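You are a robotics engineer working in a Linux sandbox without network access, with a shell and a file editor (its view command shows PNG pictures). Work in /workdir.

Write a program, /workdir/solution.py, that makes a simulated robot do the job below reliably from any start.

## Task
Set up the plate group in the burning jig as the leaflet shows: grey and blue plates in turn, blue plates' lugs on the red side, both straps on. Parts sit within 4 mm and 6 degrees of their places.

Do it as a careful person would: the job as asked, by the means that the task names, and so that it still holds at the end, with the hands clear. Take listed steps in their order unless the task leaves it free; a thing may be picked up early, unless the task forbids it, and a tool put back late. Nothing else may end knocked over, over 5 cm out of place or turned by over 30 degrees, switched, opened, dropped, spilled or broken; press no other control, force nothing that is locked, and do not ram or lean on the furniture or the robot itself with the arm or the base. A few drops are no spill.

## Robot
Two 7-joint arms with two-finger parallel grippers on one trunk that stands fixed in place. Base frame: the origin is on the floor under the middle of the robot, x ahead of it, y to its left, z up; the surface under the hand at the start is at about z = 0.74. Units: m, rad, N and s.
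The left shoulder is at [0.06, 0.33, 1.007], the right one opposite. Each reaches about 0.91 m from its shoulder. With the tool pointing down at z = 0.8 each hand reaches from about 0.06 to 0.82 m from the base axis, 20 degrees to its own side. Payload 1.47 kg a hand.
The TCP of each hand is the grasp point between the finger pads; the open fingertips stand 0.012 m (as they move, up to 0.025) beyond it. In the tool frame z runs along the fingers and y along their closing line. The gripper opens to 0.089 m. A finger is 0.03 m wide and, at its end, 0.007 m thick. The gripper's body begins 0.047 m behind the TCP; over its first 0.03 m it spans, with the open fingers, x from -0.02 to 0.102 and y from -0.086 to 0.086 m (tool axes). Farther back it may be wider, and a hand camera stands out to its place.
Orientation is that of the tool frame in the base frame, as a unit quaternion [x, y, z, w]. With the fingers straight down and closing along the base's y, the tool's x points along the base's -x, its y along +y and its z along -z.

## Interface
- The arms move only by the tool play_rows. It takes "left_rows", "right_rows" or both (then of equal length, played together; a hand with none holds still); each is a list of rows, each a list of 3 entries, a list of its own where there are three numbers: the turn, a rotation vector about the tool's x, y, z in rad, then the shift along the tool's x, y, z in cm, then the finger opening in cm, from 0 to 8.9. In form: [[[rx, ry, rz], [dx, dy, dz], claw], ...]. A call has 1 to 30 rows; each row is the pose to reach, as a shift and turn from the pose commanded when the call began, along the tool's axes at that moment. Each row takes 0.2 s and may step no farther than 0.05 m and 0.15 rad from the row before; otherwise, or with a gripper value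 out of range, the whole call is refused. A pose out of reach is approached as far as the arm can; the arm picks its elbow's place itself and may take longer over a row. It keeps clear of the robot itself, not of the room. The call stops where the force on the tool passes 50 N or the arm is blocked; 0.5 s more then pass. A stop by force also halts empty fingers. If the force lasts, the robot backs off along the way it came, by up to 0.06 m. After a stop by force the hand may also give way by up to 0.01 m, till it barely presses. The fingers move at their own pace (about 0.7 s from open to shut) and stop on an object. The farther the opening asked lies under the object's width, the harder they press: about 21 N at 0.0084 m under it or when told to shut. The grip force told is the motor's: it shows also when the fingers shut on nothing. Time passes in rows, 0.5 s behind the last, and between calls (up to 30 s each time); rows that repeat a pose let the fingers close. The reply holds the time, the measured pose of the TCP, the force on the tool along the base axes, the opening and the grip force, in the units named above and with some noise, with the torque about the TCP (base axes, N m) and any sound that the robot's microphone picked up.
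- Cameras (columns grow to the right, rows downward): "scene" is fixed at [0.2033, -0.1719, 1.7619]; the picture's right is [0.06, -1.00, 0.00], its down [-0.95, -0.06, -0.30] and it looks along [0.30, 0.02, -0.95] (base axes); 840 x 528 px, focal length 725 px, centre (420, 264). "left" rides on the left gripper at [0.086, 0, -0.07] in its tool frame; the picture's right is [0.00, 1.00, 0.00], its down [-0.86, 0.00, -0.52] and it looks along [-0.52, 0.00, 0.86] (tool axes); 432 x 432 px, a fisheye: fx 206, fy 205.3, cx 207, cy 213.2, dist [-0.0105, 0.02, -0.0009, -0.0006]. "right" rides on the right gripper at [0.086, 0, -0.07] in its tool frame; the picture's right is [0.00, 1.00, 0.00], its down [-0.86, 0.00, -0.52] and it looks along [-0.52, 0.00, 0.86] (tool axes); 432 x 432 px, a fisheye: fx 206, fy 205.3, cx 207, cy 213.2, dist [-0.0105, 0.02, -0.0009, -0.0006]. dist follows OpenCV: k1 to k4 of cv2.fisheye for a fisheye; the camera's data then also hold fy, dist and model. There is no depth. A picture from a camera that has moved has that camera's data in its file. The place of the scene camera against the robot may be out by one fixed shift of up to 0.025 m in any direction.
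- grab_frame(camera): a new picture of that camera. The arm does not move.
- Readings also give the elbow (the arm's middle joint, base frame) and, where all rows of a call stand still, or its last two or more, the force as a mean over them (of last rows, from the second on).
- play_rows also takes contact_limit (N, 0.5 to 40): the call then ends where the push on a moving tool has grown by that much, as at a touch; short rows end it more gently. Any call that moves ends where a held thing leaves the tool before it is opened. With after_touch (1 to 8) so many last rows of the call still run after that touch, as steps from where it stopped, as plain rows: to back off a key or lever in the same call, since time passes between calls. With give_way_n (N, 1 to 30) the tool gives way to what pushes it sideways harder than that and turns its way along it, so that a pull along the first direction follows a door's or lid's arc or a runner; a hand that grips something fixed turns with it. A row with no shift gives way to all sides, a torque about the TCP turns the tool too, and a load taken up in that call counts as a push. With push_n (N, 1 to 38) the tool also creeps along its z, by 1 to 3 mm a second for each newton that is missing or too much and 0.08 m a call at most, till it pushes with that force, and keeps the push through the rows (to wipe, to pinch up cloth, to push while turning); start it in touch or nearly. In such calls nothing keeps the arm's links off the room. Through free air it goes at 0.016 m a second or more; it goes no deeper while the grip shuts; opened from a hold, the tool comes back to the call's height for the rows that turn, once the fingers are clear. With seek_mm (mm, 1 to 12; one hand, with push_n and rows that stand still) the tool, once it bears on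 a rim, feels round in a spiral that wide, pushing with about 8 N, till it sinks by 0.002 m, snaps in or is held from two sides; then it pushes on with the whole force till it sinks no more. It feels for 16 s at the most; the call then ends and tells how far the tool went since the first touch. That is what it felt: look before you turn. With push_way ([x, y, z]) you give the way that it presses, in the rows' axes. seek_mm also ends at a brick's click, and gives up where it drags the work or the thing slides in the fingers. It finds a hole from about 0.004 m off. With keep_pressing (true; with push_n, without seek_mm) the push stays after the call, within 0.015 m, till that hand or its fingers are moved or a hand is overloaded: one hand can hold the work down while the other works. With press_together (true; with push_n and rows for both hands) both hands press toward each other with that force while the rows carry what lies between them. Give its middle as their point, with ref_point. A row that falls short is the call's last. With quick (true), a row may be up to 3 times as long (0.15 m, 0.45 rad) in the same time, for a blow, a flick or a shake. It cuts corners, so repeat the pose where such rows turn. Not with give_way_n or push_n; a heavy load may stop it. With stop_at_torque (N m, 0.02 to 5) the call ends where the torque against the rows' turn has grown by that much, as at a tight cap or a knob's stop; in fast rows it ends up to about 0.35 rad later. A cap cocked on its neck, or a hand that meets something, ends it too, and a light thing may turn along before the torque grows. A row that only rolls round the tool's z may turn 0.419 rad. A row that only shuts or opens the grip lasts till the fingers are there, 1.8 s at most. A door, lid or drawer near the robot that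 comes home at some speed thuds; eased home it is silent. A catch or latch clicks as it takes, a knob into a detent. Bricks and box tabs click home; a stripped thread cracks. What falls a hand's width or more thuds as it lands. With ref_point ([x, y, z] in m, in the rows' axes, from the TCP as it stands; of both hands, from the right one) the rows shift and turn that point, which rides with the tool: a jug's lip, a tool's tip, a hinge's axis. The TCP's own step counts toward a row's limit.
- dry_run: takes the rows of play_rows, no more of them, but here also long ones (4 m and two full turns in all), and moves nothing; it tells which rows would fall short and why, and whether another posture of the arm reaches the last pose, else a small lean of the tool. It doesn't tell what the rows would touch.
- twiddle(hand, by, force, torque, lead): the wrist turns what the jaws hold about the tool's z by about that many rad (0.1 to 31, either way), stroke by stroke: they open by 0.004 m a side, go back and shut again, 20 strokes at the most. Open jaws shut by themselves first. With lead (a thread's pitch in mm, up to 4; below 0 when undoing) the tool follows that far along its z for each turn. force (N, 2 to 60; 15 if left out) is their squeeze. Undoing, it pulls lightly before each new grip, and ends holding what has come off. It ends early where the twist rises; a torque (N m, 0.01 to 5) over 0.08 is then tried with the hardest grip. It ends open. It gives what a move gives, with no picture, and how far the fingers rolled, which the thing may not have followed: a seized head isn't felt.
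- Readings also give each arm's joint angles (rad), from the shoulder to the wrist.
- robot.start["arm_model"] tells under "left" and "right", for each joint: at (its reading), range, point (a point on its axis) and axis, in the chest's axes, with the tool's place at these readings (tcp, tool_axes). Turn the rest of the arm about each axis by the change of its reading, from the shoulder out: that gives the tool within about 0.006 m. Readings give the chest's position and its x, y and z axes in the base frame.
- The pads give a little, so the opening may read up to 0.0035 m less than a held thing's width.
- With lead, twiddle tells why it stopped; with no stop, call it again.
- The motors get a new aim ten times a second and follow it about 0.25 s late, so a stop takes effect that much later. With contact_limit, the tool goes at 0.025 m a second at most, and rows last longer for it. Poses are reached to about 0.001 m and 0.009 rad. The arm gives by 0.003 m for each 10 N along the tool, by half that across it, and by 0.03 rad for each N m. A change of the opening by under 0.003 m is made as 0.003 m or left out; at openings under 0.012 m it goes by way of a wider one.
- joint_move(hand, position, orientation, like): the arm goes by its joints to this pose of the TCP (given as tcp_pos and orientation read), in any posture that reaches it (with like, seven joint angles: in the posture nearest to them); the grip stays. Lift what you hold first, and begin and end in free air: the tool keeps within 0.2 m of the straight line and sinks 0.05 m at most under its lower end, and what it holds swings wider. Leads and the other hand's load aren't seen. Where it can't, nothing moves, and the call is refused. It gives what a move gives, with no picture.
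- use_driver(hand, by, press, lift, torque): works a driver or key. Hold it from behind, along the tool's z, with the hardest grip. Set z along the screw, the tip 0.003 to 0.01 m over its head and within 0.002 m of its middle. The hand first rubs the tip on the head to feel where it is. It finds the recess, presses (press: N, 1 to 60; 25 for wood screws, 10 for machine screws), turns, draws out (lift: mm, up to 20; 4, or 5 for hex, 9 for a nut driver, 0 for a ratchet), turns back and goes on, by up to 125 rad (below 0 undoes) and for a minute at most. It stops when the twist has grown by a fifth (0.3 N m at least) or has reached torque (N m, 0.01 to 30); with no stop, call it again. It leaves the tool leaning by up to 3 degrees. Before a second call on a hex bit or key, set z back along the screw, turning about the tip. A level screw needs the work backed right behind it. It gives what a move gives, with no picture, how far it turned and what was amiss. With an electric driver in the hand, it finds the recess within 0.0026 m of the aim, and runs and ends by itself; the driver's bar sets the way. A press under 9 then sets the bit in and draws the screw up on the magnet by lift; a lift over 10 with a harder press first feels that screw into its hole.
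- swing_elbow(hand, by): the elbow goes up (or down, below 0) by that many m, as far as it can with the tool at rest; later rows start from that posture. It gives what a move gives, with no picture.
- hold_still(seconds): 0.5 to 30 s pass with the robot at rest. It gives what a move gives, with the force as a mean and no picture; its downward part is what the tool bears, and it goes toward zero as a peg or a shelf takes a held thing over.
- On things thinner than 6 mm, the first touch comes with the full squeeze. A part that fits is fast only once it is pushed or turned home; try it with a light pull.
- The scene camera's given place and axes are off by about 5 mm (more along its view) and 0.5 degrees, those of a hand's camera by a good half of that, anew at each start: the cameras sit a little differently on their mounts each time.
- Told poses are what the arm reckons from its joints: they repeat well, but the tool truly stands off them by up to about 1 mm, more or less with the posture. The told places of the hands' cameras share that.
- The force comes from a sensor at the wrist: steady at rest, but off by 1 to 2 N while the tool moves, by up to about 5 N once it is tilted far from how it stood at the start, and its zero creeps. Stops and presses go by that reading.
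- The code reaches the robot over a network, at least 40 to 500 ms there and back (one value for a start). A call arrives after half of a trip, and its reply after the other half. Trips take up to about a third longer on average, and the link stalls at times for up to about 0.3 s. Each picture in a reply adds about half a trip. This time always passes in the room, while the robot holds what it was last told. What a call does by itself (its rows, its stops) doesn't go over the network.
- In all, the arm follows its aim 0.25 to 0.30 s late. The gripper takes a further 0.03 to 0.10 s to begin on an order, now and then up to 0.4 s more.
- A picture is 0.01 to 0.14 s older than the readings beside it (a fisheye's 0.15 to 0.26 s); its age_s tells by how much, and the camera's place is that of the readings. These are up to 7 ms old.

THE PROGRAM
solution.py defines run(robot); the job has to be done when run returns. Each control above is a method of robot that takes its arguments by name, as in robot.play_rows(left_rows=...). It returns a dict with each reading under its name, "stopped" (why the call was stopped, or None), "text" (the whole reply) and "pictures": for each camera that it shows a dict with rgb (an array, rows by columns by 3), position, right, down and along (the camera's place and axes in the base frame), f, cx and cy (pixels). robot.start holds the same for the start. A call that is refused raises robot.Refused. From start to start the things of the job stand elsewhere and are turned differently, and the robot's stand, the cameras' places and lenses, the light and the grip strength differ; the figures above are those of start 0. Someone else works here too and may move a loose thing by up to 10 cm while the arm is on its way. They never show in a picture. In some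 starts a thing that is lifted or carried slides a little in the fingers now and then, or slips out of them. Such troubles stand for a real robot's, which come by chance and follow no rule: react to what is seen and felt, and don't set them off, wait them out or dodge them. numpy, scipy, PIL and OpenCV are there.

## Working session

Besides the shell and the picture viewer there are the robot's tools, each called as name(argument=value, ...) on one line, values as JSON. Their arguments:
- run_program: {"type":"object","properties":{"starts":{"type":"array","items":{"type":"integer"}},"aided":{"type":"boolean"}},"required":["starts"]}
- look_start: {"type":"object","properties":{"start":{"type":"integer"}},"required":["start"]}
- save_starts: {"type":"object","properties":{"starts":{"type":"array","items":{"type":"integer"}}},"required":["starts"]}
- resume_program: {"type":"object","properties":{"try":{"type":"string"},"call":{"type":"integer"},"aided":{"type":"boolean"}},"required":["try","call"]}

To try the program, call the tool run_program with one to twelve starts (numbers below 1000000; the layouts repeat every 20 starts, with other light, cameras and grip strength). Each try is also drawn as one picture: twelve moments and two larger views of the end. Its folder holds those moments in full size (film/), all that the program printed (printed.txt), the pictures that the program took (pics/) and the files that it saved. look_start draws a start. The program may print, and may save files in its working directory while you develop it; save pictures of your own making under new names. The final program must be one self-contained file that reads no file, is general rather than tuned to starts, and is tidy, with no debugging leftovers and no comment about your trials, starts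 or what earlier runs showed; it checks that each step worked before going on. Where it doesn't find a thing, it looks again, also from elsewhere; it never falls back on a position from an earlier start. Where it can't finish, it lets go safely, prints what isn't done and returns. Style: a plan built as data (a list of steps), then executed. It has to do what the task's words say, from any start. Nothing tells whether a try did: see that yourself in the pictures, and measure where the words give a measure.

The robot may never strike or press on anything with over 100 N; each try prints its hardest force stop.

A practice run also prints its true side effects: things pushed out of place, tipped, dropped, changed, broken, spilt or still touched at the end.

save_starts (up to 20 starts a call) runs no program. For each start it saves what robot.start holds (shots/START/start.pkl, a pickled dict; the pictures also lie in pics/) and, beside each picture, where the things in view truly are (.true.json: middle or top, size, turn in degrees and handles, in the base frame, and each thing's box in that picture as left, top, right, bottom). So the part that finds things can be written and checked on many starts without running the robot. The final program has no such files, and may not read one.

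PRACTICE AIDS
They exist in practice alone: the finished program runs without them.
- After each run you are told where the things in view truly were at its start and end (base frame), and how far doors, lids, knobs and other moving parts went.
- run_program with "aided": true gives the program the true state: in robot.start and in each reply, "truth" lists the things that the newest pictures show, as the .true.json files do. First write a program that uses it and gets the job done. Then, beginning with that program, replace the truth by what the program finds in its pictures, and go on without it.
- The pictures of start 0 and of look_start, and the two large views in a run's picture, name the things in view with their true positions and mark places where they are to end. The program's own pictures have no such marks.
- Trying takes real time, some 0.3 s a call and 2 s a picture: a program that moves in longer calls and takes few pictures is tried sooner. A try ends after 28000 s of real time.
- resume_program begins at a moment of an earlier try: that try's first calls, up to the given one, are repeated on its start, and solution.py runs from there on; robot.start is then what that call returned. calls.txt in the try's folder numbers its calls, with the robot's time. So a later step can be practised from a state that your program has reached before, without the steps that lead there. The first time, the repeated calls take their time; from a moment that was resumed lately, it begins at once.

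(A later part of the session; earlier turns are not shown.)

```bash
cd /workdir && cat src/40_arm.py src/50_parts.py
```

```text
# ---------------------------------------------------------------- moving

OPEN = 0.089
WRIST_BACK = 0.247
MOST_ROLL = 2.62
ROWS_PER_CALL = 30


def tool_pose(position, yaw, lean=(0, 0, 0)):
    """Fingers down with the camera standing off toward yaw, then leant by a rotation vector."""
    return twist(np.r_[position, lean]) @ turn(Z, yaw) @ turn(X, np.pi)


def yaw_and_lean(pose):
    lean = unit(np.cross(-Z, pose[:3, 2])) * np.arccos(np.clip(-pose[2, 2], -1, 1))
    return heading(Rotation.from_rotvec(-lean).apply(pose[:3, 0])), lean


class Arm:
    """One arm with its gripper and camera. It moves clear of the known bodies."""

    def __init__(self, robot, side, bodies):
        self.robot, self.side, self.bodies = robot, side, bodies
        self.sign = 1 if side == "left" else -1
        self.shoulder = np.array([0.06, self.sign * 0.33, 1.007])
        self._read(robot.start)
        self.opening = self.gap
        self.told_mount = self.mount = inv(self.pose) @ camera_pose(robot.start["pictures"][side])
        self.load, self.in_hand = None, None

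    def _read(self, reply):
        rotation = Rotation.from_quat(reply[self.side + "_orientation"])
        self.pose = twist(np.r_[reply[self.side + "_tcp_pos"], rotation.as_rotvec()])
        self.gap = reply[self.side + "_finger_gap"]
        self.force = np.array(reply[self.side + "_contact_force"])
        self.roll = self.sign * reply[self.side + "_joint angles"][6]

    def obstacles(self, *ignored):
        return [body for body in self.bodies if body.pose is not None and body not in (self.load, *ignored)]

    def bearing(self, points):
        return heading(points - self.shoulder)

    def _wrist(self, poses):
        return poses[..., :3, 3] - WRIST_BACK * poses[..., :3, 2]

    def reaches(self, poses):
        """Whether the wrist is within the arm's length and its last joint within its range."""
        arm, along = self._wrist(poses) - self.shoulder, poses[..., :3, 2]
        outward = unit(arm - along * (arm * along).sum(-1, keepdims=True))
        length = norm(arm - 0.076 * outward, axis=-1)
        return (0.2 < length) & (length < 0.635) & ((poses[..., :3, 0] * outward).sum(-1) > np.cos(MOST_ROLL))

    def room(self, poses, opening=None, ignored=()):
        """For each pose, the distance of the hand and its load from the table and the bodies."""
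        boxes, others = hand_boxes(self.gap if opening is None else opening), self.obstacles(*ignored)
        gaps = [lowest(poses, boxes), clearance(poses, boxes, others)]
        if self.load:
            carried, boxes = poses @ self.in_hand, self.load.shape.boxes
            gaps += [lowest(carried, boxes), clearance(carried, boxes, others)]
        return np.min(gaps, 0)

    def path(self, waypoints, step):
        """Poses a row apart through the waypoints, turning the way that the last joint allows."""
        def state(pose, roll):
            yaw, lean = yaw_and_lean(pose)
            middle = self.bearing(self._wrist(pose)) + roll
            return np.r_[pose[:3, 3], middle + wrap(yaw - middle), lean]

        states = [state(self.pose, self.roll)]
        for waypoint in waypoints:
            first, last = states[-1], state(waypoint, 0)
            count = max(norm((last - first)[:3]) / step, (abs(last[3] - first[3]) + norm((last - first)[4:])) / 0.14)
            states += list(np.linspace(first, last, int(count) + 2)[1:])
        return np.array([tool_pose(values[:3], values[3], values[4:]) for values in states[1:]])

    def _rows(self, poses):
        rows, rotation = [], np.zeros(3)
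        for pose in poses:
            travel, short = np.split(untwist(inv(self.pose) @ pose), 2)
            rotation = min(short, short - 2 * np.pi * unit(short), key=lambda vector: norm(vector - rotation))
            rows.append([rotation.tolist(), (100 * travel).tolist(), min(100 * self.opening, 8.9)])
        return rows

    def can_follow(self, poses):
        rows = self._rows(poses[::-1][::len(poses) // ROWS_PER_CALL + 1][::-1])
        return "fall short" not in self.robot.dry_run(**{self.side + "_rows": rows})["text"]

    def play(self, poses, **options):
        """Run through the poses; False where the robot stopped short."""
        for part in np.array_split(poses, -(-len(poses) // ROWS_PER_CALL)):
            reply = self.robot.play_rows(**{self.side + "_rows": self._rows(part)}, **options)
            self._read(reply)
            if self.load:
                load = self.load
                load.pose = self.pose @ self.in_hand
                if self.gap < 1.5 * MM or "left the tool" in (reply["stopped"] or ""):
                    self.load = None
                    raise Trouble(f"the {load.name} slipped out of the fingers")
            if reply["stopped"] or norm(self.pose[:3, 3] - part[-1][:3, 3]) > 8 * MM:
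                return False
        return True

    def move(self, *waypoints, step=0.035):
        """Go straight through the waypoints and come to rest."""
        if not self.play(self.path([*waypoints, waypoints[-1]], step)):
            raise Trouble(f"the {self.side} hand was stopped on its way")

    def feel(self, *waypoints, limit, step=4 * MM):
        """Go slowly through the waypoints; True where a touch of that many newtons ended it."""
        return not self.play(self.path(waypoints, step), contact_limit=limit)

    def set_fingers(self, opening):
        self.opening = opening
        self.play(self.pose[None])

    def route(self, goal, via):
        """The lowest of some simple routes to the goal that keeps clear of everything, or None."""
        ends = np.array([self.pose, goal])
        opening = max(self.gap, self.opening)
        margin = min(15 * MM, self.room(ends, opening).min() - MM)
        routes = [[*via, goal]]
        for rise, back in itertools.product(np.arange(0, 0.3, 0.03), (0, 0.1)):
            over = [placed(end, z=ends[:, 2, 3].max() + rise) for end in ends]
            detour = [shift(x=-back) @ pose for pose in over] if back else []
            routes.append([over[0], *detour, over[1], goal])
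        clear = (route for route in routes if self.room(self.path(route, 0.01), opening).min() >= margin)
        return next((route for route in itertools.islice(clear, 3) if self.can_follow(self.path(route, 0.05))), None)

    def try_go(self, goal, via=()):
        route = self.route(goal, via)
        if route:
            self.move(*route)
        return bool(route)

    def go(self, goal, via=()):
        if not self.try_go(goal, via):
            raise Trouble(f"the {self.side} hand has no clear way")

    def look(self):
        picture = self.robot.grab_frame(camera=self.side)["pictures"][self.side]
        tool = placed(camera_pose(picture) @ inv(self.told_mount), *self.pose[:3, 3])
        return View(picture, tool, self.mount, self.gap)

    def viewpoints(self, point, distance, roll, leans):
        """Reachable, clear poses with the camera aimed at the point, the most upright first."""
        bearing = self.bearing(point)
        aim = self.mount[:3, :3] @ unit(np.array([0, -0.1, 1]))
        outward = np.array([np.sin(bearing), -np.cos(bearing), 0])
        poses = np.array([tool_pose(point, bearing + roll * DEG, outward * lean * DEG)
                          @ shift(*(-self.mount[:3, 3] - aim * (distance + more)))
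                          for more in (0, 0.04, 0.08, 0.14) for lean in leans])
        return poses[self.reaches(poses) & (self.room(poses, OPEN) > 0.025)]

    def look_round(self, point, distance, rolls, leans=(0, 12, 24, 36, 48)):
        """Pictures of the point with the wrist at each of the rolls (degrees) that can be had."""
        self.opening = OPEN
        if abs(rolls[-1] * DEG - self.roll) < abs(rolls[0] * DEG - self.roll):
            rolls = rolls[::-1]
        return [self.look() for roll in rolls
                if any(self.try_go(pose) for pose in self.viewpoints(point, distance, roll, leans)[:3])]


# ---------------------------------------------------------------- parts and grips

APPROACH_OPENING = 36 * MM
HALF_TURN = turn(Z, np.pi)


@dataclass(frozen=True, eq=False)
class Kind:
    """A kind of part. Its handle is the box that the fingers take, across the handle's width."""
    name: str
    shape: Shape
    handle: int
    width: float
    is_plate: bool

    @property
    def handle_pose(self):
        return shift(*self.shape.boxes[self.handle].mean(0))


GREY = Kind("grey plate", GREY_PLATE, -2, 22 * MM, True)
BLUE = Kind("blue plate", BLUE_PLATE, -2, 22 * MM, True)
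RED = Kind("red strap", RED_STRAP, 1, 13 * MM, False)
BLACK = Kind("black strap", BLACK_STRAP, 1, 13 * MM, False)


@dataclass(eq=False)
class Part(Body):
    kind: Kind = None
    goal: np.ndarray = None  # in the jig's frame
    sure: bool = False  # seen at its pose since it was last handled


def plate_goal(slot):
    """Slots count from the left, seen from the red wall. Every other plate has its lug on the red side."""
    return shift(0, (36 - 9 * slot) * MM, 10 * MM) @ turn(Z, np.pi * slot)


def strap_goal(kind):
    return shift((-35 if kind is RED else 35) * MM, 0, 138 * MM) @ turn(Z, np.pi / 2)


@lru_cache(maxsize=None)
def grips(kind):
    """Tool poses in the part's frame that take its handle, and a cost for the poorer ones."""
    yaws = (-90, 90) if kind.is_plate else range(0, 360, 30)
    offsets = range(-16, 17, 2) if kind.is_plate else (-8, -4, 0, 4, 8)
    depths = np.arange(-1, 10, 1.0) if kind.is_plate else range(0, 13, 2)
    yaw, lean, offset, depth = np.array(list(itertools.product(yaws, range(-120, 121, 10), offsets, depths))).T
    none, tip = np.zeros(len(yaw)), fingertip(kind.width)
    poses = (kind.handle_pose @ twist(np.c_[none, none, none, none, none, yaw * DEG]) @ turn(X, np.pi)
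             @ twist(np.c_[none, none, none, none, lean * DEG, none])
             @ twist(np.c_[offset * MM, none, depth * MM - tip, none, none, none]))
    handle = np.random.default_rng(0).uniform(*kind.shape.boxes[kind.handle], (300, 3))
    x, _, z = (inv(poses)[:, :3] @ np.c_[handle, np.ones(300)].T).transpose(1, 0, 2)
    cover = ((np.abs(x) < 15 * MM) & (z < tip)).mean(1)
    gap = np.minimum(*(box_gaps(poses, hand_boxes(opening), kind.shape.boxes[:kind.handle])
                       for opening in (kind.width, APPROACH_OPENING)))
    cost = (-2 * np.sqrt(cover) + 0.4 * np.abs(lean) * DEG + 0.01 * np.abs(offset)
            + 0.2 * np.abs(np.cos(yaw * DEG)) + tightness(gap))
    usable = (cover > 0.25) & (gap > 0.6 * MM)
    return poses[usable], cost[usable]


def tightness(gaps):
    """0 for gaps of 4 mm and more, rising to 1 for none."""
    return np.clip(1 - gaps / (4 * MM), 0, 1) ** 2


def tilt(poses):
    """The angle between the z axis and the vertical."""
    return np.arccos(np.clip(poses[..., 2, 2], -1, 1))


def table_grid(low, high, step, yaws):
    return twist([[x, y, TABLE, 0, 0, yaw * DEG] for x in np.arange(low[0], high[0], step)
                  for y in np.arange(low[1], high[1], step) for yaw in yaws])


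def resting_guesses(kind, point, reach, count=40000):
    """Random poses round the point, on the table and above it, many of them lying level."""
    random = np.random.default_rng(0)
    level = twist(np.outer(random.uniform(-np.pi, np.pi, count), [0, 0, 0, 0, 0, 1]))
    poses = np.concatenate([level @ turn(X, np.pi / 2 * kind.is_plate),
                            twist(np.c_[np.zeros((count, 3)), Rotation.random(count, random).as_rotvec()])])
    poses = poses @ shift(*-kind.shape.middle)
    poses[:, :2, 3] += point[:2] + random.uniform(-reach, reach, (2 * count, 2))
    poses[:, 2, 3] += 0.15 * random.uniform(-0.5, 1, 2 * count).clip(0) ** 2 - lowest(poses, kind.shape.boxes[:1])
    return poses


def look_alikes(kind):
    """Turns of a part that leave its broad box nearly as it was."""
    if kind.is_plate:
        turns = [turn(Y, quarter * np.pi / 2) @ turn(Z, half * np.pi) for quarter in range(4) for half in range(2)]
    else:
        turns = [turn(X, eighth * np.pi / 4) for eighth in range(8)]
    return about(shift(*kind.shape.middle), np.array(turns))
```

```bash
cd /workdir && cat src/60_job.py
```

```text
# ---------------------------------------------------------------- the job

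STATIONS = [np.array([x, y, TABLE]) for x, y in
            [(0.52, -0.2), (0.5, 0.1), (0.5, -0.5), (0.36, -0.2), (0.68, 0.1), (0.68, -0.5), (0.45, 0.32)]]
LANE = -0.21  # in the jig's frame: the strip of bare table before the red wall
SLOT_PIVOT = shift(z=16 * MM)  # a plate leans in its slot about this height


class Job:
    def __init__(self, robot):
        self.bodies = []
        self.right, self.left = (Arm(robot, side, self.bodies) for side in ("right", "left"))
        self.arm = self.right
        self.overviews, self.stations = [], iter(STATIONS)
        self.jig, self.leaflet, self.slots = None, None, []

    @property
    def parts(self):
        return [body for body in self.bodies if isinstance(body, Part)]

    def prepare(self, views, body):
        """Get the views ready for finding the body among the others."""
        others = [other for other in self.bodies if other.pose is not None and other is not body]
        return [view.expect(others) for view in views]

    def fit(self, body, guesses, views, leeway, pivot=None, levels=(1, 1, 0, 0), least=(0.55, 0.6)):
        """The body's pose near one of the guesses, or None where the views do not bear it out."""
        if not views:
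            return None
        self.prepare(views, body)
        guesses = np.reshape(guesses, (-1, 4, 4))
        guesses = np.tile(guesses, (max(1, 12 // len(guesses)), 1, 1))
        poses = search(body.shape, guesses, views, leeway, levels, pivot=pivot)[:4]
        poses = np.array([refine(body.shape, pose, views, leeway, pivot=pivot) for pose in poses])
        best = poses[match(body.shape, poses, views, 0).sum(0).argmax()]
        shares = support(body.shape, best, views)
        print("   fit", body.name, fmt(best), np.array(shares), len(views))  #DEV
        return best if np.all(np.greater(shares, least)) else None

    def park(self, arm):
        if arm.pose[2, 3] < 1.05:
            arm.move(placed(arm.pose, z=1.05)) if not self.bodies else None
        place = np.array([0.34, 0.5 * arm.sign, 1.1])
        arm.go(tool_pose(place, arm.bearing(place) + np.clip(arm.roll, -2, 2)))

    def use(self, arm):
        if arm is not self.arm:
            self.park(self.arm)
            self.arm = arm
        return arm

    def look_round(self, point, distance, rolls, **options):
        near = norm((point - self.right.shoulder)[:2]) < 0.85
        return self.use(self.right if near else self.left).look_round(point, distance, rolls, **options)

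    # ------------------------------------------------------------ finding things

    def find_standing(self, name, shape, yaws, stance=np.eye(4)):
        """Look over the table, from ever more places, for a thing that stands on it."""
        body = Body(name, shape)
        guesses = table_grid(BENCH[0], BENCH[1] + (0.1, 0), 0.02, yaws) @ stance
        views = self.overviews
        while True:
            body.pose = self.fit(body, guesses, views, spread(10, 10, 1, 0, 0, 4), inv(stance), (2, 2, 1, 1, 0, 0), (0.4, 0.6))
            if body.pose is not None:
                return body
            station = next(self.stations, None)
            if station is None:
                raise Trouble(f"the {name} is nowhere to be seen")
            views = self.look_round(station, 0.42, (-75, 0, 75), leans=(24, 36, 48))
            self.overviews += views

    def clear_the_view(self):
        self.park(self.left)
        self.right.move(placed(self.right.pose, z=max(self.right.pose[2, 3], 1.05)))

    def find_jig(self):
        self.jig = self.find_standing("jig", JIG, range(0, 360, 20))
        self.bodies.append(self.jig)

    def find_leaflet(self):
        self.leaflet = self.find_standing("leaflet", LEAFLET, range(-60, 61, 6), turn(Y, -LEAFLET_SLOPE))
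        self.bodies.append(self.leaflet)

    def measure_jig(self):
        """See the jig from all round: that gives its pose and the camera's true place on the hand."""
        views = []
        for roll, x, y, lean in [(120, 0, 0, 0), (60, 0, 0.06, 0), (0, 0.02, 0, 30),
                                 (0, -0.04, -0.06, 0), (-90, 0, 0.05, 0), (-100, 0, -0.02, 0)]:
            views += self.look_round(self.jig.pose[:3, 3] + (x, y, 0.06), 0.235, [roll], leans=(lean, lean + 12))
        if len(views) < 4:
            raise Trouble("the jig cannot be seen from all round")
        self.jig.pose = calibrate(JIG, self.jig.pose, self.prepare(views, self.jig))
        print("   jig", fmt(self.jig.pose), untwist(inv(self.right.mount) @ views[0].mount) * 1e3, np.array(support(JIG, self.jig.pose, views)))  #DEV
        if min(support(JIG, self.jig.pose, views)) < 0.6:
            raise Trouble("the views of the jig do not agree")
        self.right.mount = views[0].mount
        for view in self.overviews:
            view.mount = self.right.mount
        self.slots += [self.jig.pose @ plate_goal(slot) for slot in range(9)]

    def find_plates(self, kind, count):
        face = MATERIALS[kind.shape.materials[0]]
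        filled = Shape(rack_parts(count)[:1] + [(face, -50, 50, y - 2.5, y + 2.5, 32, 118) for y in row_of(count, 36)], 14 * MM)
        rack = self.find_standing(kind.name + " rack", filled, range(-90, 90, 15))
        rack.shape = Shape(rack_parts(count), 14 * MM)
        seats = [shift(0, y * MM, 8 * MM) for y in row_of(count, 36)]
        plates = [Part(kind.name, kind.shape, rack.pose @ seat, kind) for seat in seats]
        self.bodies += [rack, *plates]
        views = self.look_round(rack.middle + 0.07 * Z, 0.25, (-75, 0, 75))
        self.overviews += views
        closer = self.fit(rack, rack.pose, views, spread(3, 3, 0, 0, 0, 1.5))
        rack.pose = rack.pose if closer is None else closer
        stances = np.array([side @ about(SLOT_PIVOT, turn(X, lean * DEG)) for side in (np.eye(4), HALF_TURN) for lean in (-2, 0, 2)])
        for plate, seat in 2 * list(zip(plates, seats)):
            pose = self.fit(plate, rack.pose @ seat @ stances, views, spread(1, 0.3, 0, 0.7, 0, 0.2), SLOT_PIVOT)
            plate.pose, plate.sure = (rack.pose @ seat, False) if pose is None else (pose, True)
        self.slots += [rack.pose @ seat for seat in seats]

    def find_strap(self, kind):
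        strap = Part(kind.name, kind.shape, kind=kind)
        self.bodies.append(strap)
        guesses = table_grid(*BENCH, 0.012, range(0, 180, 20))
        strap.pose = self.fit(strap, guesses, self.overviews, spread(6, 6, 0.5, 0, 0, 10), levels=(1, 1, 1, 0, 0))
        if strap.pose is None:
            self.seek(strap)

    def best_resting(self, part, guesses, views, leeway, levels):
        """The poses near the guesses that suit the views and pierce nothing, best first."""
        shape = part.shape
        poses = search(shape, guesses, self.prepare(views, part), leeway, levels, keep=24)
        poses = np.array([refine(shape, pose, views, leeway, reaches=(3, 2, 1.5)) for pose in poses[:10]])
        gaps = np.minimum(lowest(poses, shape.boxes), clearance(poses, shape.boxes, views[0].known))
        scores = match(shape, poses, views, 0).sum(0) - 10 * np.maximum(np.abs(gaps) - 2 * MM, 0)
        return poses[np.argsort(-scores)]

    def examine(self, part, guesses):
        """Look closely at the first of the guesses; True where the part is found there."""
        distance = 0.23 if part.kind.is_plate else 0.19
        part.pose = guesses[0]
        views = self.look_round(part.middle, distance, (-110, 0, 110))
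        if not views:
            return False
        guesses = (guesses[:, None] @ look_alikes(part.kind)).reshape(-1, 4, 4)
        for leeway, levels in ((spread(6, 6, 6, 6, 6, 6), (2, 1, 1, 1, 0, 0)), (spread(4, 4, 4, 3, 3, 3), (1, 1, 0, 0))):
            poses = self.best_resting(part, guesses, views, leeway, levels)
            guesses = np.concatenate([np.tile(poses[0], (8, 1, 1)), *2 * [poses[0] @ look_alikes(part.kind)]])
        edges, faces = support(part.shape, poses[0], views)
        print("   examine", part.name, fmt(poses[0]), np.array([edges, faces]), len(views), truth(part, poses[0]))  #DEV
        part.pose, part.sure = poses[0], edges > 0.6 and faces > 0.6
        return part.sure

    def seek(self, part):
        """Find a part however it has come to lie, beginning where it was last known to be."""
        last = STATIONS[0] if part.pose is None else np.r_[part.middle[:2], TABLE + 0.04]
        known = np.array([slot @ side for slot in self.slots for side in (np.eye(4), HALF_TURN)])
        known = known if part.pose is None else np.concatenate([known, [part.pose]])
        for station in [last, *sorted(STATIONS, key=lambda point: norm(point - last))]:
            part.pose = None
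            views = self.look_round(station, 0.3, (-110, 0, 110))
            if views:
                guesses = np.concatenate([known, resting_guesses(part.kind, station, 0.2)])
                poses = self.best_resting(part, guesses, views, spread(10, 10, 10, 12, 12, 12), (2, 2, 2, 1, 1, 1, 0, 0))
                print("   seek", part.name, fmt(poses[0]), np.array(support(part.shape, poses[0], views)), truth(part, poses[0]))  #DEV
                if min(support(part.shape, poses[0], views)) > 0.4 and self.examine(part, poses[:3]):
                    return
        part.pose = None
        raise Trouble(f"the {part.name} is nowhere to be seen")

    # ------------------------------------------------------------ handling parts

    def goals(self, part):
        """The poses in which the part is in place: a strap fits either way round."""
        goal = self.jig.pose @ part.goal
        return [goal] if part.kind.is_plate else [goal, goal @ HALF_TURN]

    def in_place(self, part):
        errors = [untwist(about(shift(*-part.shape.middle), inv(goal) @ part.pose)) for goal in self.goals(part)]
        return any(norm(error[:3]) < 3 * MM and norm(error[3:]) < 4 * DEG for error in errors)

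    def goal_costs(self, part, holds):
        """For each goal (rows) and grip (columns), how awkward the hand would be; from 2 on, too awkward."""
        costs = []
        for goal in self.goals(part):
            tools = goal @ holds
            room = self.right.room(tools, part.kind.width, [part])
            blocked = ~self.right.reaches(tools) | (self.right.room(shift(z=0.016) @ tools, APPROACH_OPENING, [part]) < 0)
            camera_side = tools[:, :3, 0] @ self.jig.pose[:3, 1]
            costs.append(0.5 * tightness(room) + 0.25 * (1 + camera_side) * part.kind.is_plate + 2 * blocked)
        return np.array(costs)

    def ranked_grips(self, arm, part):
        holds, costs = grips(part.kind)
        tools = part.pose @ holds
        leans = np.pi - tilt(tools)
        usable = (leans < 55 * DEG) & arm.reaches(tools) & arm.reaches(shift(z=0.05) @ tools)
        holds, tools, costs = holds[usable], tools[usable], (costs + 0.8 * leans)[usable]
        boxes = hand_boxes(APPROACH_OPENING)
        room = np.minimum(*(clearance(tools @ shift(z=back), boxes, arm.obstacles(part)) for back in (0, -0.02)))
        usable = (room > 0.5 * MM) & (lowest(tools, boxes) > 0)
        holds, costs = holds[usable], (costs + tightness(room))[usable]
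        costs += 0.5 * tightness(clearance(tools[usable], boxes, [self.leaflet]) / 8)
        if arm is self.right:
            costs += np.minimum(self.goal_costs(part, holds).min(0), 1)
        return holds[np.argsort(costs)]

    def approach(self, part):
        """Bring a hand over the part, the right one if it can; the grip that it is lined up for."""
        for arm in (self.right, self.left):
            holds = self.ranked_grips(arm, part)
            if arm is self.right and norm((part.middle - arm.shoulder)[:2]) > 0.74:
                continue
            for _ in range(5):
                if len(holds):
                    self.use(arm).opening = APPROACH_OPENING
                    if arm.try_go(part.pose @ holds[0] @ shift(z=-0.045)):
                        return holds[0]
                    holds = holds[np.abs(holds - holds[0])[:, :3, :3].max((1, 2)) > 0.1]
        raise Trouble(f"neither hand can get at the {part.name}")

    def take(self, part):
        hold, kind = self.approach(part), part.kind
        arm, part.sure = self.arm, False
        leeway = spread(1, 0.5, 0.3, 0.5, 0.2, 0.3) if kind.is_plate else spread(2.5, 2.5, 0.5, 0.5, 0.5, 2)
        pose = self.fit(part, part.pose, [arm.look()], leeway)
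        if pose is None:
            raise Trouble(f"the {part.name} is not where it was")
        part.pose, tool = pose, pose @ hold
        print("   take", arm.side, "hold", fmt(hold), truth(part, pose))  #DEV
        on_table = lowest(tool, hand_boxes(APPROACH_OPENING)) < 2 * MM
        if arm.feel(tool @ shift(z=-0.03), tool @ shift(z=-4 * MM * on_table), limit=5):
            raise Trouble(f"the fingers met something on their way to the {part.name}")
        if on_table and arm.feel(tool @ shift(z=3 * MM), limit=4, step=MM):
            arm.move(shift(z=MM) @ arm.pose)
        arm.set_fingers(0)
        print("   gap", arm.gap)  #DEV
        if abs(arm.gap - kind.width) > 4 * MM:
            raise Trouble(f"the fingers missed the {part.name}")
        arm.load, arm.in_hand = part, inv(hold)
        self.lift_clear()

    def lift_clear(self):
        """Draw the hand and its load out, by the freest way, till they are clear of everything."""
        arm = self.arm
        ways = [Z, *(unit(Z + way) for way in (X, -X, Y, -Y))]
        if arm.load.pose[2, 2] > 0.3:
            ways.insert(0, arm.load.pose[:3, 2])
        paths = [np.array([shift(*way * length) @ arm.pose for length in np.arange(0.005, 0.2, 0.005)]) for way in ways]
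        rooms = [arm.room(path) for path in paths]
        best = np.argmax([np.minimum(room + MM, 0).sum() for room in rooms])
        end = np.argmax(np.minimum(rooms[best], 18 * MM))
        if arm.feel(paths[best][end], limit=20):
            raise Trouble(f"the {arm.load.name} is caught")

    def measure_load(self):
        """See how the load lies in the fingers now; the view."""
        arm, part = self.arm, self.arm.load
        view = arm.look()
        guesses = [shift(z=-slide * MM) @ view.tool @ arm.in_hand for slide in (0, 3, 6, 9)]
        leeway = spread(0.5, 1.5, 2, 2, 1.5, 0.7) if part.kind.is_plate else spread(1.5, 1.5, 2, 3, 3, 3)
        pose = self.fit(part, guesses, [view], leeway, part.kind.handle_pose, (2, 1, 1, 0, 0))
        if pose is None:
            raise Trouble(f"the {part.name} cannot be made out in the fingers")
        print("   in hand", fmt(inv(view.tool @ arm.in_hand) @ pose), truth(part, pose))  #DEV
        part.pose, arm.in_hand = pose, inv(view.tool) @ pose
        return view

    def over_lane(self, pose, beside):
        """The load's pose moved over the bare table, level with a point along the jig's y."""
        spot = apply(self.jig.pose, [LANE, apply(inv(self.jig.pose), beside)[1], 0])
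        shape = self.arm.load.shape
        return shift(*(spot - apply(pose, shape.middle))[:2], 0.055 - lowest(pose, shape.boxes)) @ pose

    def set_in(self, part):
        """Carry the part low over the bare table to the jig, and lower it into its place."""
        arm = self.arm
        goal = self.goals(part)[self.goal_costs(part, inv(arm.in_hand)[None]).argmin()]
        aside = self.jig.pose[:3, 1] * -15 * MM
        depth, ready = (0.07, shift(*aside[:2], 0.092)) if part.kind.is_plate else (0.008, shift(z=0.03))
        arm.go(self.over_lane(goal, goal[:3, 3] + aside) @ inv(arm.in_hand),
               [self.over_lane(part.pose, part.middle) @ inv(arm.in_hand)])
        self.measure_load()
        for x, y in [(0, 0), (0, 0), (0, 1.2), (0, -1.2), (1, 0), (-1, 0)]:
            arm.go(ready @ goal @ inv(arm.in_hand))
            view = self.measure_load()
            jig = refine(JIG, self.jig.pose, self.prepare([view], self.jig), spread(0.3, 0.3), reaches=(2, 1.5, 1.5))
            print("   jig moved", (jig - self.jig.pose)[:2, 3] * 1e3)  #DEV
            seated = jig @ shift(x * MM, y * MM) @ inv(self.jig.pose) @ goal @ inv(arm.in_hand)
            arm.move(shift(z=depth + 0.012) @ seated)
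            if not arm.feel(shift(z=depth + 0.008) @ seated, shift(z=depth - 0.011) @ seated, limit=5, step=2 * MM) and part.kind.is_plate:
                arm.feel(shift(z=-3 * MM) @ seated, limit=8)
            short = (arm.pose - seated)[2, 3]
            print("   short", round(short * 1e3, 1), arm.force)  #DEV
            if short < depth / 4:
                return
            arm.move(shift(z=depth + 0.015) @ seated, step=0.01)
        raise Trouble(f"the {part.name} does not go into its place")

    def release(self):
        arm = self.arm
        arm.load = None
        arm.set_fingers(APPROACH_OPENING)
        arm.move(arm.pose @ shift(z=-0.045), step=0.015)

    def free_spot(self):
        spots = np.array([self.jig.pose @ shift(LANE, y) for y in np.arange(-0.3, 0.4, 0.03)])
        free = clearance(spots, boxes_mm([(-80, 80, -140, 140, 0, 100)]), self.arm.obstacles())
        wanted = 0 if self.arm is self.left else self.jig.pose[1, 3]
        return spots[np.argmin(np.abs(spots[:, 1, 3] - wanted) - 20 * np.minimum(free, 0)), :3, 3]

    def set_down(self):
        arm, part = self.arm, self.arm.load
        spot = self.free_spot()
        turned = turn(Z, arm.bearing(spot) - arm.bearing(part.middle)) @ part.pose
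        arm.go(self.over_lane(turned, spot) @ inv(arm.in_hand))
        arm.feel(shift(z=-0.065) @ arm.pose, limit=4, step=3 * MM)
        self.release()

    def install(self, kind, goal):
        part = min((part for part in self.parts if part.kind is kind and part.goal is None),
                   key=lambda part: norm(part.middle - self.jig.middle))
        part.goal = goal
        if not kind.is_plate:
            self.examine(part, part.pose[None])
        for _ in range(6):
            if not part.sure:
                self.seek(part)
            if self.in_place(part):
                return
            try:
                self.take(part)
                if self.arm is self.left:
                    self.set_down()
                    self.examine(part, part.pose[None])
                    continue
                self.set_in(part)
                self.release()
                pose = self.fit(part, self.goals(part), [self.arm.look()], spread(1, 1.5, 1, 1, 0.5, 1.5))
                print("   seated", pose is not None and fmt(inv(self.goals(part)[0]) @ pose), truth(part, self.goals(part)[0]))  #DEV
                part.pose = part.pose if pose is None else pose
                part.sure = pose is not None and self.in_place(part)
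            except Trouble as trouble:
                print(f"{trouble}; trying again")
                self.set_down() if self.arm.load else self.release()
        raise Trouble(f"the {part.name} could not be put in its place")

    def withdraw(self):
        self.park(self.arm)


@dataclass(frozen=True)
class Step:
    title: str
    action: callable
    arguments: tuple = ()


PLAN = [
    Step("clear the view", Job.clear_the_view),
    Step("find the jig", Job.find_jig),
    Step("find the leaflet", Job.find_leaflet),
    Step("measure the jig", Job.measure_jig),
    Step("find the blue plates", Job.find_plates, (BLUE, 4)),
    Step("find the grey plates", Job.find_plates, (GREY, 5)),
    Step("find the red strap", Job.find_strap, (RED,)),
    Step("find the black strap", Job.find_strap, (BLACK,)),
    *[Step(f"put a {kind.name} in slot {slot + 1}", Job.install, (kind, plate_goal(slot)))
      for slot, kind in enumerate([GREY, BLUE] * 4 + [GREY])],
    Step("put the red strap on the blue plates' lugs", Job.install, (RED, strap_goal(RED))),
    Step("put the black strap on the grey plates' lugs", Job.install, (BLACK, strap_goal(BLACK))),
    Step("take the hand away", Job.withdraw),
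]


def run(robot):
    job = Job(robot)
    for number, step in enumerate(PLAN):
        try:
            print("STEP", step.title)  #DEV
            step.action(job, *step.arguments)
        except (Trouble, robot.Refused) as trouble:
            print(f"Stopped: {trouble}. Not done: " + "; ".join(left.title for left in PLAN[number:]))
            return
```

```bash
cd /workdir && cat dev/build.py dev/harness.py dev/dbg.py dev/ed.py; cat /tmp/b.py; ls runs
```

```text
import glob,sys
src=''.join(open(f).read() for f in sorted(glob.glob('/workdir/src/*.py')))
open('/workdir/dev/sol.py','w').write(src+'''
def fmt(T): return None if T is None else np.r_[T[:3,3]*1e3,Rotation.from_matrix(T[:3,:3]).as_euler('ZYX',degrees=True)[::-1]].round(1).tolist()
def truth(*a): return ''
''')
if len(sys.argv)>1:
    if sys.argv[1]!='final':
        src+='\n\nOPTIONS=dict(%s)\n'%','.join(a for a in sys.argv[2:])+open('/workdir/dev/harness.py').read()
        if sys.argv[1]!='dev': src+=open(sys.argv[1]).read()
    else: src=''.join(l for l in src.splitlines(True) if '#DEV' not in l)
    open('/workdir/solution.py','w').write(src)
import pickle as _pk, builtins as _b, traceback as _tb, time as _time
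_LOG=[]; _CLK=[0]; _TRUTH=[None]
def print(*a):
    with open('log.txt','a') as f: _b.print(f'[{_CLK[0]:.0f}|{_N[0]}|v{len(_VIEWS)}]',*a,file=f)
np.set_printoptions(suppress=True,precision=2,linewidth=200)
def fmt(T): return None if T is None else np.r_[T[:3,3]*1e3,Rotation.from_matrix(T[:3,:3]).as_euler('ZYX',degrees=True)[::-1]].round(1).tolist()
_N=[0]; _VIEWS=[]
class _Spy:
    def __init__(s,r): s._r=r; s.start=r.start; s.Refused=r.Refused
    def __getattr__(s,name):
        f=getattr(s._r,name)
        def g(**k):
            r=f(**k); _N[0]+=1
            _CLK[0]=r.get('clock',_CLK[0])
            if r.get('truth'): _TRUTH[0]=r['truth']
            if 'heard' in r.get('text',''): print('   HEARD',[l for l in r['text'].split('\n') if 'heard' in l])
            if r.get('stopped') and 'as much as was asked' not in r['stopped']: print('   STOP',r['stopped'][:120])
            return r
        return g
def truth(part,T):
    if not _TRUTH[0]: return ''
    key={'grey':'pasted','blue':'envel','red ':'red-t','blac':'black-'}[part.name[:4]]
    c=apply(T,hull(part.shape.boxes)[0].mean(0)); C=[t for t in _TRUTH[0] if t['name'].startswith(key)]
    if not C: return ''
    t=min(C,key=lambda t:norm(t['centre']-c))
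    return 'TRUE d',((t['centre']-c)*1e3).round(1).tolist(),'yaw',t['yaw'],'tilt',t['tilt']
_look=Arm.look
def _look2(s):
    v=_look(s); v.n=len(_VIEWS)
    _VIEWS.append(dict(rgb=v.rgb.astype(np.uint8),lens=(v.lens.focal,tuple(np.add(v.lens.centre,.5)),v.lens.dist),tool=v.tool,mount=v.mount,gap=s.gap,side=s.side,truth=_TRUTH[0],t=_CLK[0],call=_N[0],
        bodies=[(b.name,None if b.pose is None else b.pose.copy()) for b in s.bodies],load=s.load and s.bodies.index(s.load)))
    return v
Arm.look=_look2
_run=globals().get('run')
def run(robot):
    t=_time.time()
    try: globals().get('experiment',_run)(_Spy(robot))
    except Exception: print('CRASH',_tb.format_exc())
    print('real',round(_time.time()-t),'cpu',round(_time.process_time()))
    _pk.dump(_VIEWS,open('views.pkl','wb'))
import sys,pickle,glob,json,time; sys.path.insert(0,'/workdir/dev')
from sol import *
from cam import sheet,load
np.set_printoptions(suppress=True,precision=2,linewidth=200)
MOUNT0=shift(0.0863,0,-0.0702); MOUNT0[:3,:3]=Rotation.from_euler('ZXY',[90,-31.12,0],degrees=True).as_matrix()
def mkview(p,mount=MOUNT0,tcp=None,gap=None):
    T=camera_pose(p)@inv(MOUNT0); T[:3,3]=p['tcp'] if tcp is None else tcp
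    return View(p,T,mount,p['gap'] if gap is None else gap)
def overlay(v,items,k=2,mask=False,crop=None):
    im=v.rgb.copy()
    if mask: im[~v.usable.reshape(v.lens.size)]+=(0,50,0)
    im=cv2.resize(np.clip(im,0,255).astype(np.uint8),None,fx=k,fy=k,interpolation=cv2.INTER_CUBIC)
    for n,(sh,T) in enumerate(items):
        P=np.vstack([sh.edges+sh.edge_ways*d*MM for d in (-1.5,0,1.5)])
        s=v.shows(sh,T,P)
        for u in (v.lens.pixels(apply(inv(v.camera)@T,P[s]))+.5)*k-.5:
            x,y=int(round(u[0])),int(round(u[1]))
            if 0<=x<im.shape[1] and 0<=y<im.shape[0]: im[y,x]=[(0,255,0),(255,0,255),(0,255,255)][n%3]
    if crop is not None:
        c=(v.lens.pixels(apply(inv(v.camera),crop[0]))*k).astype(int); h=crop[1]//2
        c=np.clip(c,h,im.shape[0]-h); im=im[c[1]-h:c[1]+h,c[0]-h:c[0]+h]
    return im
def fmt(T): return np.r_[T[:3,3]*1e3,Rotation.from_matrix(T[:3,:3]).as_euler('ZYX',degrees=True)[::-1]].round(1)
def views(run,idx=None,mount=None):
    D=pickle.load(open(f'/workdir/runs/{run}/views.pkl','rb')); out=[]
    for i in (range(len(D)) if idx is None else idx):
        d=D[i]; (f,fy),(cx,cy),k=d['lens']
        v=View(dict(rgb=d['rgb'],f=f,fy=fy,cx=cx,cy=cy,dist=k),d['tool'],d['mount'] if mount is None else mount,d['gap']); v.d=d; v.n=i; out.append(v)
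    return out
def edge_report(shape,fits,minn=15):
    acc={}
    for P,V in fits:
        for v in V:
            seen=v.shows(shape,P,shape.edges); pts,n,off,c=sight_edges(shape,P,v,2.0); L=inv(v.camera)@P
            uv=v.lens.pixels(apply(L,pts)); J=np.stack([((v.lens.pixels(apply(L,pts+MM*a))-uv)*n).sum(1) for a in np.eye(3)],1)
            for p,w,j,o,cc in zip(pts,shape.edge_ways[seen],J,off,c):
                key=tuple('*' if w[i] else round(float(p[i])*1e3,1) for i in range(3)); acc.setdefault(key,[]).append((*j,o,cc))
    for key,a in acc.items():
        a=np.array(a); ok=a[:,4]>9
        if len(a)<minn: continue
        J,o=a[ok,:3],a[ok,3]; d=np.zeros(3)
        for _ in range(5):
            w=1/(1+((o-J@d)/.4)**2); d=np.linalg.solve((J.T*w)@J+np.eye(3)*(0.02*len(o)+.1),(J.T*w)@o)
        print(key,len(a),'ok%.2f'%ok.mean(),'c%d'%np.median(a[:,4]),d.round(1),'mad%.2f'%np.median(np.abs(o-J@d)) if ok.any() else '')
import glob
def sub(*pairs):
    for a,b in zip(pairs[::2],pairs[1::2]):
        hits=[p for p in glob.glob('/workdir/src/*.py') if a in open(p).read()]
        assert len(hits)==1,(len(hits),a)
        s=open(hits[0]).read(); open(hits[0],'w').write(s.replace(a,b))
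def between(a,b,new):
    hits=[p for p in glob.glob('/workdir/src/*.py') if a in open(p).read()]
    assert len(hits)==1,(len(hits),a)
    s=open(hits[0]).read(); i=s.index(a); j=s.index(b,i+1) if b else len(s); open(hits[0],'w').write(s[:i]+new+s[j:])
import sys; sys.path.insert(0,'dev')
from dbg import *
out=pickle.load(open('/tmp/cal.pkl','rb'))
R5,R4=rack_shape(5),rack_shape(4)
BP=plate_shape([("blue", -50, 50, -2.5, 2.5, 0, 107), ("brass", -48, 48, -2, 2, 107, 112)])
def scene(k,idx=range(0,11)):
    P,m=out[k]; V=views(f'008_start{k}',idx,m); B=[Body('jig',JIG,P)]
    for n,sh,y,R,ls in ((5,GREY_PLATE,.205,R5,[1,-1,-1,1,-1]),(4,BLUE_PLATE,-.19,R4,[1,1,-1,1][::1])):
        r=Body('rack',R,shift(P[0,3]-.0255,P[1,3]+y,TABLE)); B.append(r)
        T=sorted([t['centre'][1] for t in pickle.load(open(f'runs/008_start{k}/views.pkl','rb'))[0]['truth'] if t['name'].startswith('past' if n==5 else 'env')])
        y0=round((P[1,3]+.01)/.05)*.05-.01+y
        for s,ty in zip(row_of(n,36),T):
            sg=np.sign(ty-y0-s*MM); B.append(Body('p',sh,r.pose@shift(0,s*MM+sg*.002,76*MM)@turn(X,-sg*2.2*DEG)@shift(z=-.068)))
    return V,B
if __name__=='__main__':
    fits={}; col={}
    for k in out:
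        V,B=scene(k)
        for b in B:
            import copy
            W=[copy.copy(v).expect([o for o in B if o is not b]) for v in (V[7:] if b.name!='jig' else V[1:4])]
            T=refine(b.shape,b.pose,W,spread(.4,.3,0,0,0,0),reaches=(1.5,1.5))
            fits.setdefault(b.shape,[]).append((T,W))
            for v in W:
                sh=b.shape; f=(unit(apply(inv(T),v.camera[:3,3])-sh.spots)*sh.spot_normals).sum(1); ok=(f>.15)&(sh.spot_weights>0.4*sh.spot_weights.max())&v.shows(sh,T,sh.spots)
                t=v.tints(); t=t-commonest(t[np.isinf(v.depth)]); i=v.index(v.lens.pixels(apply(inv(v.camera)@T,sh.spots[ok])))
                for m,x in zip(sh.spot_materials[ok],t[i]): col.setdefault(MATERIALS[m],[]).append(x)
                v.colours=None
    for n,sh,s2 in (('rack',R5,R5),('grey',GREY_PLATE,GREY_PLATE),('blue',BLUE_PLATE,BP)): print(n); edge_report(s2,fits[sh],70)
    for m,a in col.items(): print(m,len(a),*np.percentile(a,[1,5,50,95,99],axis=0).T)
002_start1
003_start0
004_start0
005_start0
006_start1
006_start10
006_start12
006_start15
006_start2
006_start3
006_start4
006_start5
006_start6
006_start7
006_start8
006_start9
007_start2
007_start4
007_start5
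007_start7
007_start8
008_start0
008_start10
008_start11
008_start13
008_start14
008_start15
008_start16
008_start19
008_start2
008_start3
008_start5
008_start7
009_start0
009_start3
009_start7
```

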